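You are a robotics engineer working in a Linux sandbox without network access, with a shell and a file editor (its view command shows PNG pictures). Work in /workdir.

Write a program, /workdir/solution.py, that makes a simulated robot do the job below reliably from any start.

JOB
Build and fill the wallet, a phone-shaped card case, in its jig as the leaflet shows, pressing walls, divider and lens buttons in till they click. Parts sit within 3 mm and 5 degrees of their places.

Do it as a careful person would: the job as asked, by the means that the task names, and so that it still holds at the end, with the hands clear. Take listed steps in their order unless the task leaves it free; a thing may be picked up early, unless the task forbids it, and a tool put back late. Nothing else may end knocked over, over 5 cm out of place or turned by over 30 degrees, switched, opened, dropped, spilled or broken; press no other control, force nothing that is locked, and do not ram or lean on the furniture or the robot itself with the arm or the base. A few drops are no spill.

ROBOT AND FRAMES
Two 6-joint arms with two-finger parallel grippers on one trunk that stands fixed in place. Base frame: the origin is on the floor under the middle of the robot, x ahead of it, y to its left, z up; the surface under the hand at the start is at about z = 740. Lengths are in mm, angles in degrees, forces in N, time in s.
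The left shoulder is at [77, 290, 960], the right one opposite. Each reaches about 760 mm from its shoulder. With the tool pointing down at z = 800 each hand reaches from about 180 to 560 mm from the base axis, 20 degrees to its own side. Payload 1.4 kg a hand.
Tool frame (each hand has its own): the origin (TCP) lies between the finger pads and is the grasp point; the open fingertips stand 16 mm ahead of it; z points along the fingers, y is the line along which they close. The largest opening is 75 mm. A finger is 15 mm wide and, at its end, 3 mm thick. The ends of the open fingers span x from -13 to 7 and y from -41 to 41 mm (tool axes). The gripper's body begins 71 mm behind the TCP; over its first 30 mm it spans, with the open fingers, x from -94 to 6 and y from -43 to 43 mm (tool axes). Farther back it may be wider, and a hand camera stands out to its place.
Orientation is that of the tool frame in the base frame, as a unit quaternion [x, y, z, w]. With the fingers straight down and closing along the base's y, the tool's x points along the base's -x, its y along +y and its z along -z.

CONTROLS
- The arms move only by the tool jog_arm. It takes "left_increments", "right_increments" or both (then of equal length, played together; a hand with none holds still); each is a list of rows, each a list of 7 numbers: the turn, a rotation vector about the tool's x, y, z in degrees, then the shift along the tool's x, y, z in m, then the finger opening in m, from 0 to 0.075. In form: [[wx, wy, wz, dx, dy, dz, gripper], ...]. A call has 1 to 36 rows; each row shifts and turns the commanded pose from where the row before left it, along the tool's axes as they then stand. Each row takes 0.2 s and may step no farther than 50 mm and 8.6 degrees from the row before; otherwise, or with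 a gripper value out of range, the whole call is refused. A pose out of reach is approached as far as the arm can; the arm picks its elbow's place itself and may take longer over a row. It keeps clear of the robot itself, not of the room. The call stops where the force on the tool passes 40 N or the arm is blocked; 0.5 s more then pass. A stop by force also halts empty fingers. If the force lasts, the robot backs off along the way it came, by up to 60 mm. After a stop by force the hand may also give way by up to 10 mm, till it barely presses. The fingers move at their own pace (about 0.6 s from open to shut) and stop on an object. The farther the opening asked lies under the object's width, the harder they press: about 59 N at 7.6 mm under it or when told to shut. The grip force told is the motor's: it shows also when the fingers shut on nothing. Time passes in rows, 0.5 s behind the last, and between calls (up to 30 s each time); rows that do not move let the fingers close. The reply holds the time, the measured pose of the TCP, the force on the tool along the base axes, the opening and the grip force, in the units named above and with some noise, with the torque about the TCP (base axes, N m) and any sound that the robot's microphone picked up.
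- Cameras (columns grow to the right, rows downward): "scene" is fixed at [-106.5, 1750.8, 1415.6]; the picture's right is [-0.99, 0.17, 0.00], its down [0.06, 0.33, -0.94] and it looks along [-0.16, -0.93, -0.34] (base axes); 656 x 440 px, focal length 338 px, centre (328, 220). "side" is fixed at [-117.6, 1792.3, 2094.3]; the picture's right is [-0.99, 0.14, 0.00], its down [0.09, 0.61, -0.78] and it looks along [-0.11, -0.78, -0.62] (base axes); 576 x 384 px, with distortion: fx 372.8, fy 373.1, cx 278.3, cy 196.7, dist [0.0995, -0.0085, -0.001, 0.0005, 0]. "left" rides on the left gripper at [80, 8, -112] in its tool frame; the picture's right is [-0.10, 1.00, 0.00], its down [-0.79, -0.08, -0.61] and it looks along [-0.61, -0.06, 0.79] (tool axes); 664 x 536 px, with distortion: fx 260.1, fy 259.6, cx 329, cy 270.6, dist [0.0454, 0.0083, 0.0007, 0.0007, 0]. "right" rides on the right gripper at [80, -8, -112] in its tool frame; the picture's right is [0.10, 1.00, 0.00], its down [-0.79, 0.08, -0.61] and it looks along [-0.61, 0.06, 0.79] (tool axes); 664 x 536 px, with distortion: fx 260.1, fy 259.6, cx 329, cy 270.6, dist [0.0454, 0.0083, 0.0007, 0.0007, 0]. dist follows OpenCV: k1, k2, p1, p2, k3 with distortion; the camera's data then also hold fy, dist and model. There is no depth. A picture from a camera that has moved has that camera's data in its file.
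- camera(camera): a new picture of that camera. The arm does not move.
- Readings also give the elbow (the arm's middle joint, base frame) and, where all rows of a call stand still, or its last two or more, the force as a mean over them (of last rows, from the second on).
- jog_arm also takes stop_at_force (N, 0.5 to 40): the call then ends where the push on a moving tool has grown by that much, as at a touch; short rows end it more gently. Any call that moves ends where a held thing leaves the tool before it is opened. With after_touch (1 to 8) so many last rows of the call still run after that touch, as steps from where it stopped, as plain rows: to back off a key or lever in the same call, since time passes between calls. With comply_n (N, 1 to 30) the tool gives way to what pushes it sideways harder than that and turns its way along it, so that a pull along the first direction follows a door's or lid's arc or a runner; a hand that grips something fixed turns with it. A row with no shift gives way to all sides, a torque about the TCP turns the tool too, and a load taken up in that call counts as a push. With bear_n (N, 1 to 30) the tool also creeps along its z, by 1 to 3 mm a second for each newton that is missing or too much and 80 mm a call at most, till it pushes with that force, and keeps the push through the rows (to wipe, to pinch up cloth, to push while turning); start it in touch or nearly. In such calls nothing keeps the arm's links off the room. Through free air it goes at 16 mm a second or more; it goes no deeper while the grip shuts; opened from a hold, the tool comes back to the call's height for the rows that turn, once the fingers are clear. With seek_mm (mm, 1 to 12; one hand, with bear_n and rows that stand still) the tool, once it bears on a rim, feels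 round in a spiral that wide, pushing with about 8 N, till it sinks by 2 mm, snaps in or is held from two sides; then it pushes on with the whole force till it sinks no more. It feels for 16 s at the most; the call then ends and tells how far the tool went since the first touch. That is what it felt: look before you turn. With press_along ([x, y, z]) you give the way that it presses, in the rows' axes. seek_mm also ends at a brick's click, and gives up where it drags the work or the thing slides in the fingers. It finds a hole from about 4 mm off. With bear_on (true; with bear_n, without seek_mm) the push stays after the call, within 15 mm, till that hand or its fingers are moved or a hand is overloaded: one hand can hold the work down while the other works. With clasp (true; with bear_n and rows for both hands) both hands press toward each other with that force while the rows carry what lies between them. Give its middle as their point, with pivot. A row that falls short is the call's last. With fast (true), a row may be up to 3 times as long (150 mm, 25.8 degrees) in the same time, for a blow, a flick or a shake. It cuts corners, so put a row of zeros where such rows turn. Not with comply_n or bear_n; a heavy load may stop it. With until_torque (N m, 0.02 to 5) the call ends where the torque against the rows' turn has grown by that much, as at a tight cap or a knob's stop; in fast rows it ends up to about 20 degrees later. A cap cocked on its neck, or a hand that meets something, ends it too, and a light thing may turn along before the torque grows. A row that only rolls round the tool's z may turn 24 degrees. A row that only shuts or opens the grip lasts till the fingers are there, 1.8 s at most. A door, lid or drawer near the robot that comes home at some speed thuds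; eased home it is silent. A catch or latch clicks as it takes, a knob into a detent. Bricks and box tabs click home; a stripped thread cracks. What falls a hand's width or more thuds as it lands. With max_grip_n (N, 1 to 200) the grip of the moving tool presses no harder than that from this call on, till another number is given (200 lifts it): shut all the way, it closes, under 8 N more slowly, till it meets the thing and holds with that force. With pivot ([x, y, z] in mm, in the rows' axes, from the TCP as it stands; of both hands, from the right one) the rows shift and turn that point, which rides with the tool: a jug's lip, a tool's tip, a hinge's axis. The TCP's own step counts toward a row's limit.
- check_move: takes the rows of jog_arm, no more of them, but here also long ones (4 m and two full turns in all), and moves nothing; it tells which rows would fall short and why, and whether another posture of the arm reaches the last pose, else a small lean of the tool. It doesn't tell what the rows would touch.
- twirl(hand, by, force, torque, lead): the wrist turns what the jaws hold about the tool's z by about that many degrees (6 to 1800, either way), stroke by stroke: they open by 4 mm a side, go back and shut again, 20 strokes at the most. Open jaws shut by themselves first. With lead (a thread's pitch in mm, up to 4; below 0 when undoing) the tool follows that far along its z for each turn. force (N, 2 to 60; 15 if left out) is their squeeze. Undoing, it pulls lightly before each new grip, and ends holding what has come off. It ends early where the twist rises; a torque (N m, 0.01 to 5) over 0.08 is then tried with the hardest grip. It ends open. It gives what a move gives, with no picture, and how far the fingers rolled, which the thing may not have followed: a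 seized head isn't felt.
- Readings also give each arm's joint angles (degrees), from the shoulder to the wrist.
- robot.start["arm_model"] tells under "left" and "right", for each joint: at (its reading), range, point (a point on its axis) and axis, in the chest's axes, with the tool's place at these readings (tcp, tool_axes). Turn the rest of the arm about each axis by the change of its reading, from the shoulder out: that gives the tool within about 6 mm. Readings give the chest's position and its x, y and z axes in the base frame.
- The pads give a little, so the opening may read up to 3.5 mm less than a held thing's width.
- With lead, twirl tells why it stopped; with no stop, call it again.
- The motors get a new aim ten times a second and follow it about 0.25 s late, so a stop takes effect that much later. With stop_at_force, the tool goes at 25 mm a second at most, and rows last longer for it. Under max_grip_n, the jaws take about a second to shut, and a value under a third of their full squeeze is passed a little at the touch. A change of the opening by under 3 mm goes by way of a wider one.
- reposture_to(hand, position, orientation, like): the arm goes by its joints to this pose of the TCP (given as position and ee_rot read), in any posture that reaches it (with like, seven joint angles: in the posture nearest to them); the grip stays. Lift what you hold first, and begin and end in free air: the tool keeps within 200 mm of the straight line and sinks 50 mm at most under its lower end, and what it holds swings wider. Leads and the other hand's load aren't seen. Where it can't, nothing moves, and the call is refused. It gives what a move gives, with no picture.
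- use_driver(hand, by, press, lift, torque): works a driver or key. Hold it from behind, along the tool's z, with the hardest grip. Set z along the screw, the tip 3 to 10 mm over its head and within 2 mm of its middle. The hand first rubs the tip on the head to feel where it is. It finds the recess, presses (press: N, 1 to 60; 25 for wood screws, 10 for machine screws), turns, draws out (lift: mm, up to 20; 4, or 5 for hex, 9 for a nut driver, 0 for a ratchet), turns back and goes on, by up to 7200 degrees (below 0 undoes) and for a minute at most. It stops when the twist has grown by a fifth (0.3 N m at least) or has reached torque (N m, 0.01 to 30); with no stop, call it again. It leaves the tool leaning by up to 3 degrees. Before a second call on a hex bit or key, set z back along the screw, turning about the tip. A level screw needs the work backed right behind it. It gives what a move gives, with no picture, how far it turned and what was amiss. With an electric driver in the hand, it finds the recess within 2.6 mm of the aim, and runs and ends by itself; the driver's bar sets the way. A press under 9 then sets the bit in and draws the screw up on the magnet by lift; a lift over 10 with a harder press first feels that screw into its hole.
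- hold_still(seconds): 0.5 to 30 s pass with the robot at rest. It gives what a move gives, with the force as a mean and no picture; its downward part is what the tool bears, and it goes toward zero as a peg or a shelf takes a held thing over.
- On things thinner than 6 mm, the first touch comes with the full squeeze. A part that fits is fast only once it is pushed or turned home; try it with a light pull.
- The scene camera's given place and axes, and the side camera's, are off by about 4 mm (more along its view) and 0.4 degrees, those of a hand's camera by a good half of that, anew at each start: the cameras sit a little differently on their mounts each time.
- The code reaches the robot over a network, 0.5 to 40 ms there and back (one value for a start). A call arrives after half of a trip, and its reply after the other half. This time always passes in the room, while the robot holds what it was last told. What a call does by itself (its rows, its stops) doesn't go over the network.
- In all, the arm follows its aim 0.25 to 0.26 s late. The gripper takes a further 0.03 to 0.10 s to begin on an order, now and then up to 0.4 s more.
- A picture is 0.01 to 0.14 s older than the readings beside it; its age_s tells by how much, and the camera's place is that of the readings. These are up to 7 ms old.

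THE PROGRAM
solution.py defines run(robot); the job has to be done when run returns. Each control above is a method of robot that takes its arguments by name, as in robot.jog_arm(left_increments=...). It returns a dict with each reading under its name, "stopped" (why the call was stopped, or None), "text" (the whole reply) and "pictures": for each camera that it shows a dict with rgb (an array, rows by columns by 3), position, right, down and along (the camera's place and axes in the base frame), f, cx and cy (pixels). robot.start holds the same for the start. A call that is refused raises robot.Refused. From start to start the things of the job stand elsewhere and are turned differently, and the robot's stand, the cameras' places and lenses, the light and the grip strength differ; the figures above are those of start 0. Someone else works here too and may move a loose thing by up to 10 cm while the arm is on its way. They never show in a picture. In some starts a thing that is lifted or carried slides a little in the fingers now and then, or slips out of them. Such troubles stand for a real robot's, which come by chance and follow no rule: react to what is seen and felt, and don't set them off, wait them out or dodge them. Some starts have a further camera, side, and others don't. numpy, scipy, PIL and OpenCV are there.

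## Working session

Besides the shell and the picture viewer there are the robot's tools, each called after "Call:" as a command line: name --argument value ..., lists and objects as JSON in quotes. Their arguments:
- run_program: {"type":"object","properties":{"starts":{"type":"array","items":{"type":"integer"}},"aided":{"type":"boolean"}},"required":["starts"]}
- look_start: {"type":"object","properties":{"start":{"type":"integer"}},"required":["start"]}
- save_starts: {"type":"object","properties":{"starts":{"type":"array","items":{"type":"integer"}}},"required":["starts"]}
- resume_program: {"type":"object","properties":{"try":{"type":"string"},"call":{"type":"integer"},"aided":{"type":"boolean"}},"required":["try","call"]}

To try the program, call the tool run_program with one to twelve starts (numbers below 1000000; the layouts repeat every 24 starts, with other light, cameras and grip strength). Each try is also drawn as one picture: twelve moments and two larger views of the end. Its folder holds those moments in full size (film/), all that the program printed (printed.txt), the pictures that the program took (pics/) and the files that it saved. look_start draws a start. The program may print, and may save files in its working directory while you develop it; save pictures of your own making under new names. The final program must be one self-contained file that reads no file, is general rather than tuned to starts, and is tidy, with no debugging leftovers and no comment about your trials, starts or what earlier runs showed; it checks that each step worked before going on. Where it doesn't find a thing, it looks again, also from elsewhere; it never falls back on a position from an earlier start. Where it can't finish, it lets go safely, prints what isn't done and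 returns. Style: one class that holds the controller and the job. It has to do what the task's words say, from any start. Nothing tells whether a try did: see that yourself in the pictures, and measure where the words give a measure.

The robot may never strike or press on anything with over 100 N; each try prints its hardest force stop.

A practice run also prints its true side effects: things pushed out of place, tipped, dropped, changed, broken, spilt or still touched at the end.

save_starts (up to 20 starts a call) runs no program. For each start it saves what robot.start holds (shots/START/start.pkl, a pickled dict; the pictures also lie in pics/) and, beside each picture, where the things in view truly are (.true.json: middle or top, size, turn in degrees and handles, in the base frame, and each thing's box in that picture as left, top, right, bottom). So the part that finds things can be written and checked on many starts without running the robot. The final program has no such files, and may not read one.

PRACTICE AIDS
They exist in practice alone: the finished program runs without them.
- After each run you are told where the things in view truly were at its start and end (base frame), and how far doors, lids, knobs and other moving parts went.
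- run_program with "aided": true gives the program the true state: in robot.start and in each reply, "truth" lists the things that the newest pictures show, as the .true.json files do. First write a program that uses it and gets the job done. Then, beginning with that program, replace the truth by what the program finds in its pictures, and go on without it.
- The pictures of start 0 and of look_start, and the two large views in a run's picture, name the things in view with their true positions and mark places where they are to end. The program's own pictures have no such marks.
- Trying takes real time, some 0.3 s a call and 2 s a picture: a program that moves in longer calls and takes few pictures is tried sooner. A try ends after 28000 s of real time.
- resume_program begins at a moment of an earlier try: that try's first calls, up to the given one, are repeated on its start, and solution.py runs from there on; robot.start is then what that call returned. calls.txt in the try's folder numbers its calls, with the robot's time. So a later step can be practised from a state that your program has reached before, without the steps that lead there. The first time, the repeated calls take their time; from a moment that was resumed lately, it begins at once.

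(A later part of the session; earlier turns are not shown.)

View /workdir/runs/051_start125/film.png

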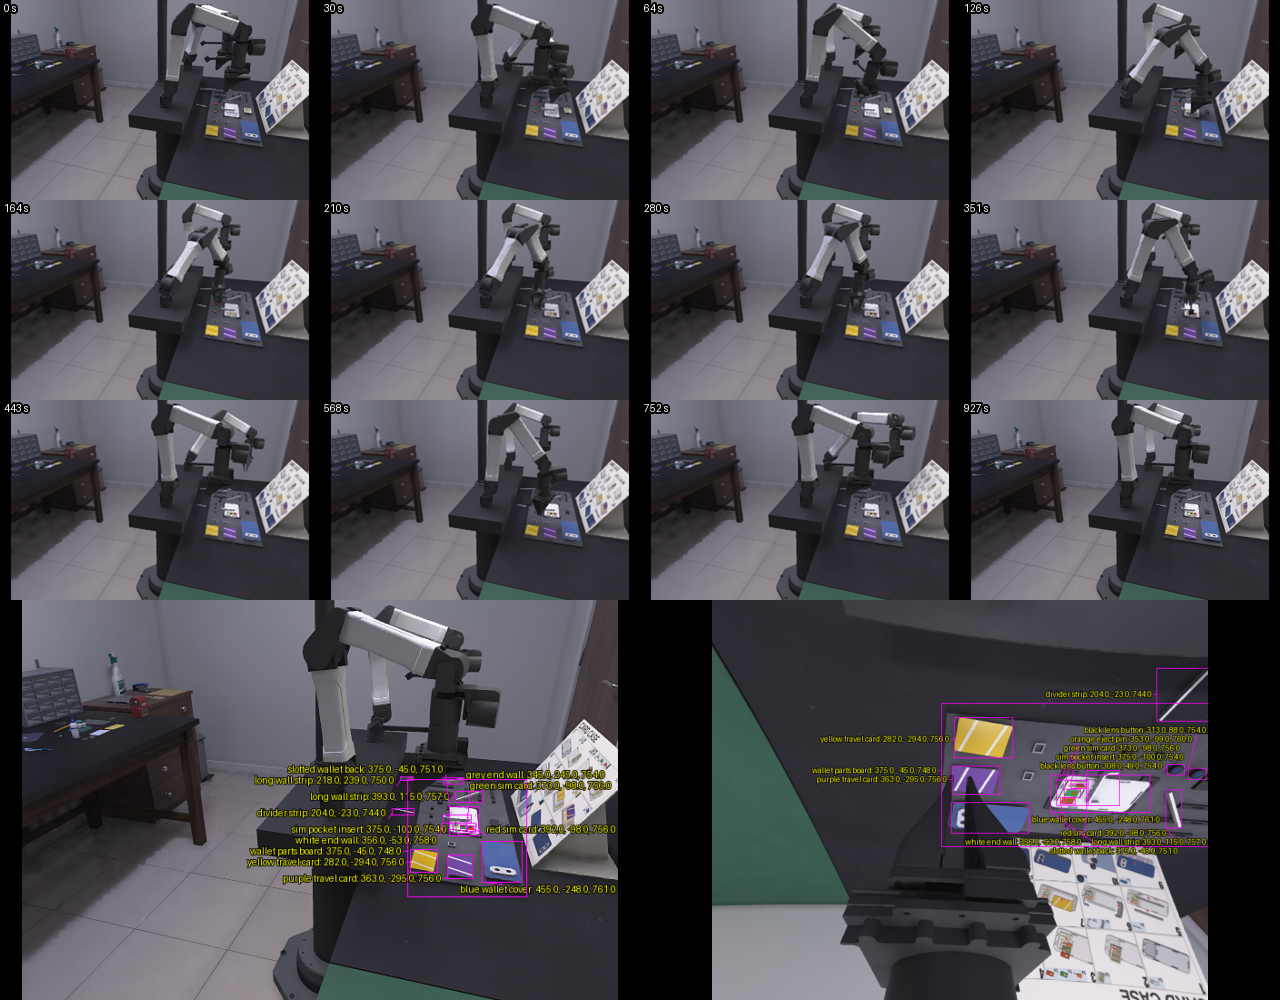

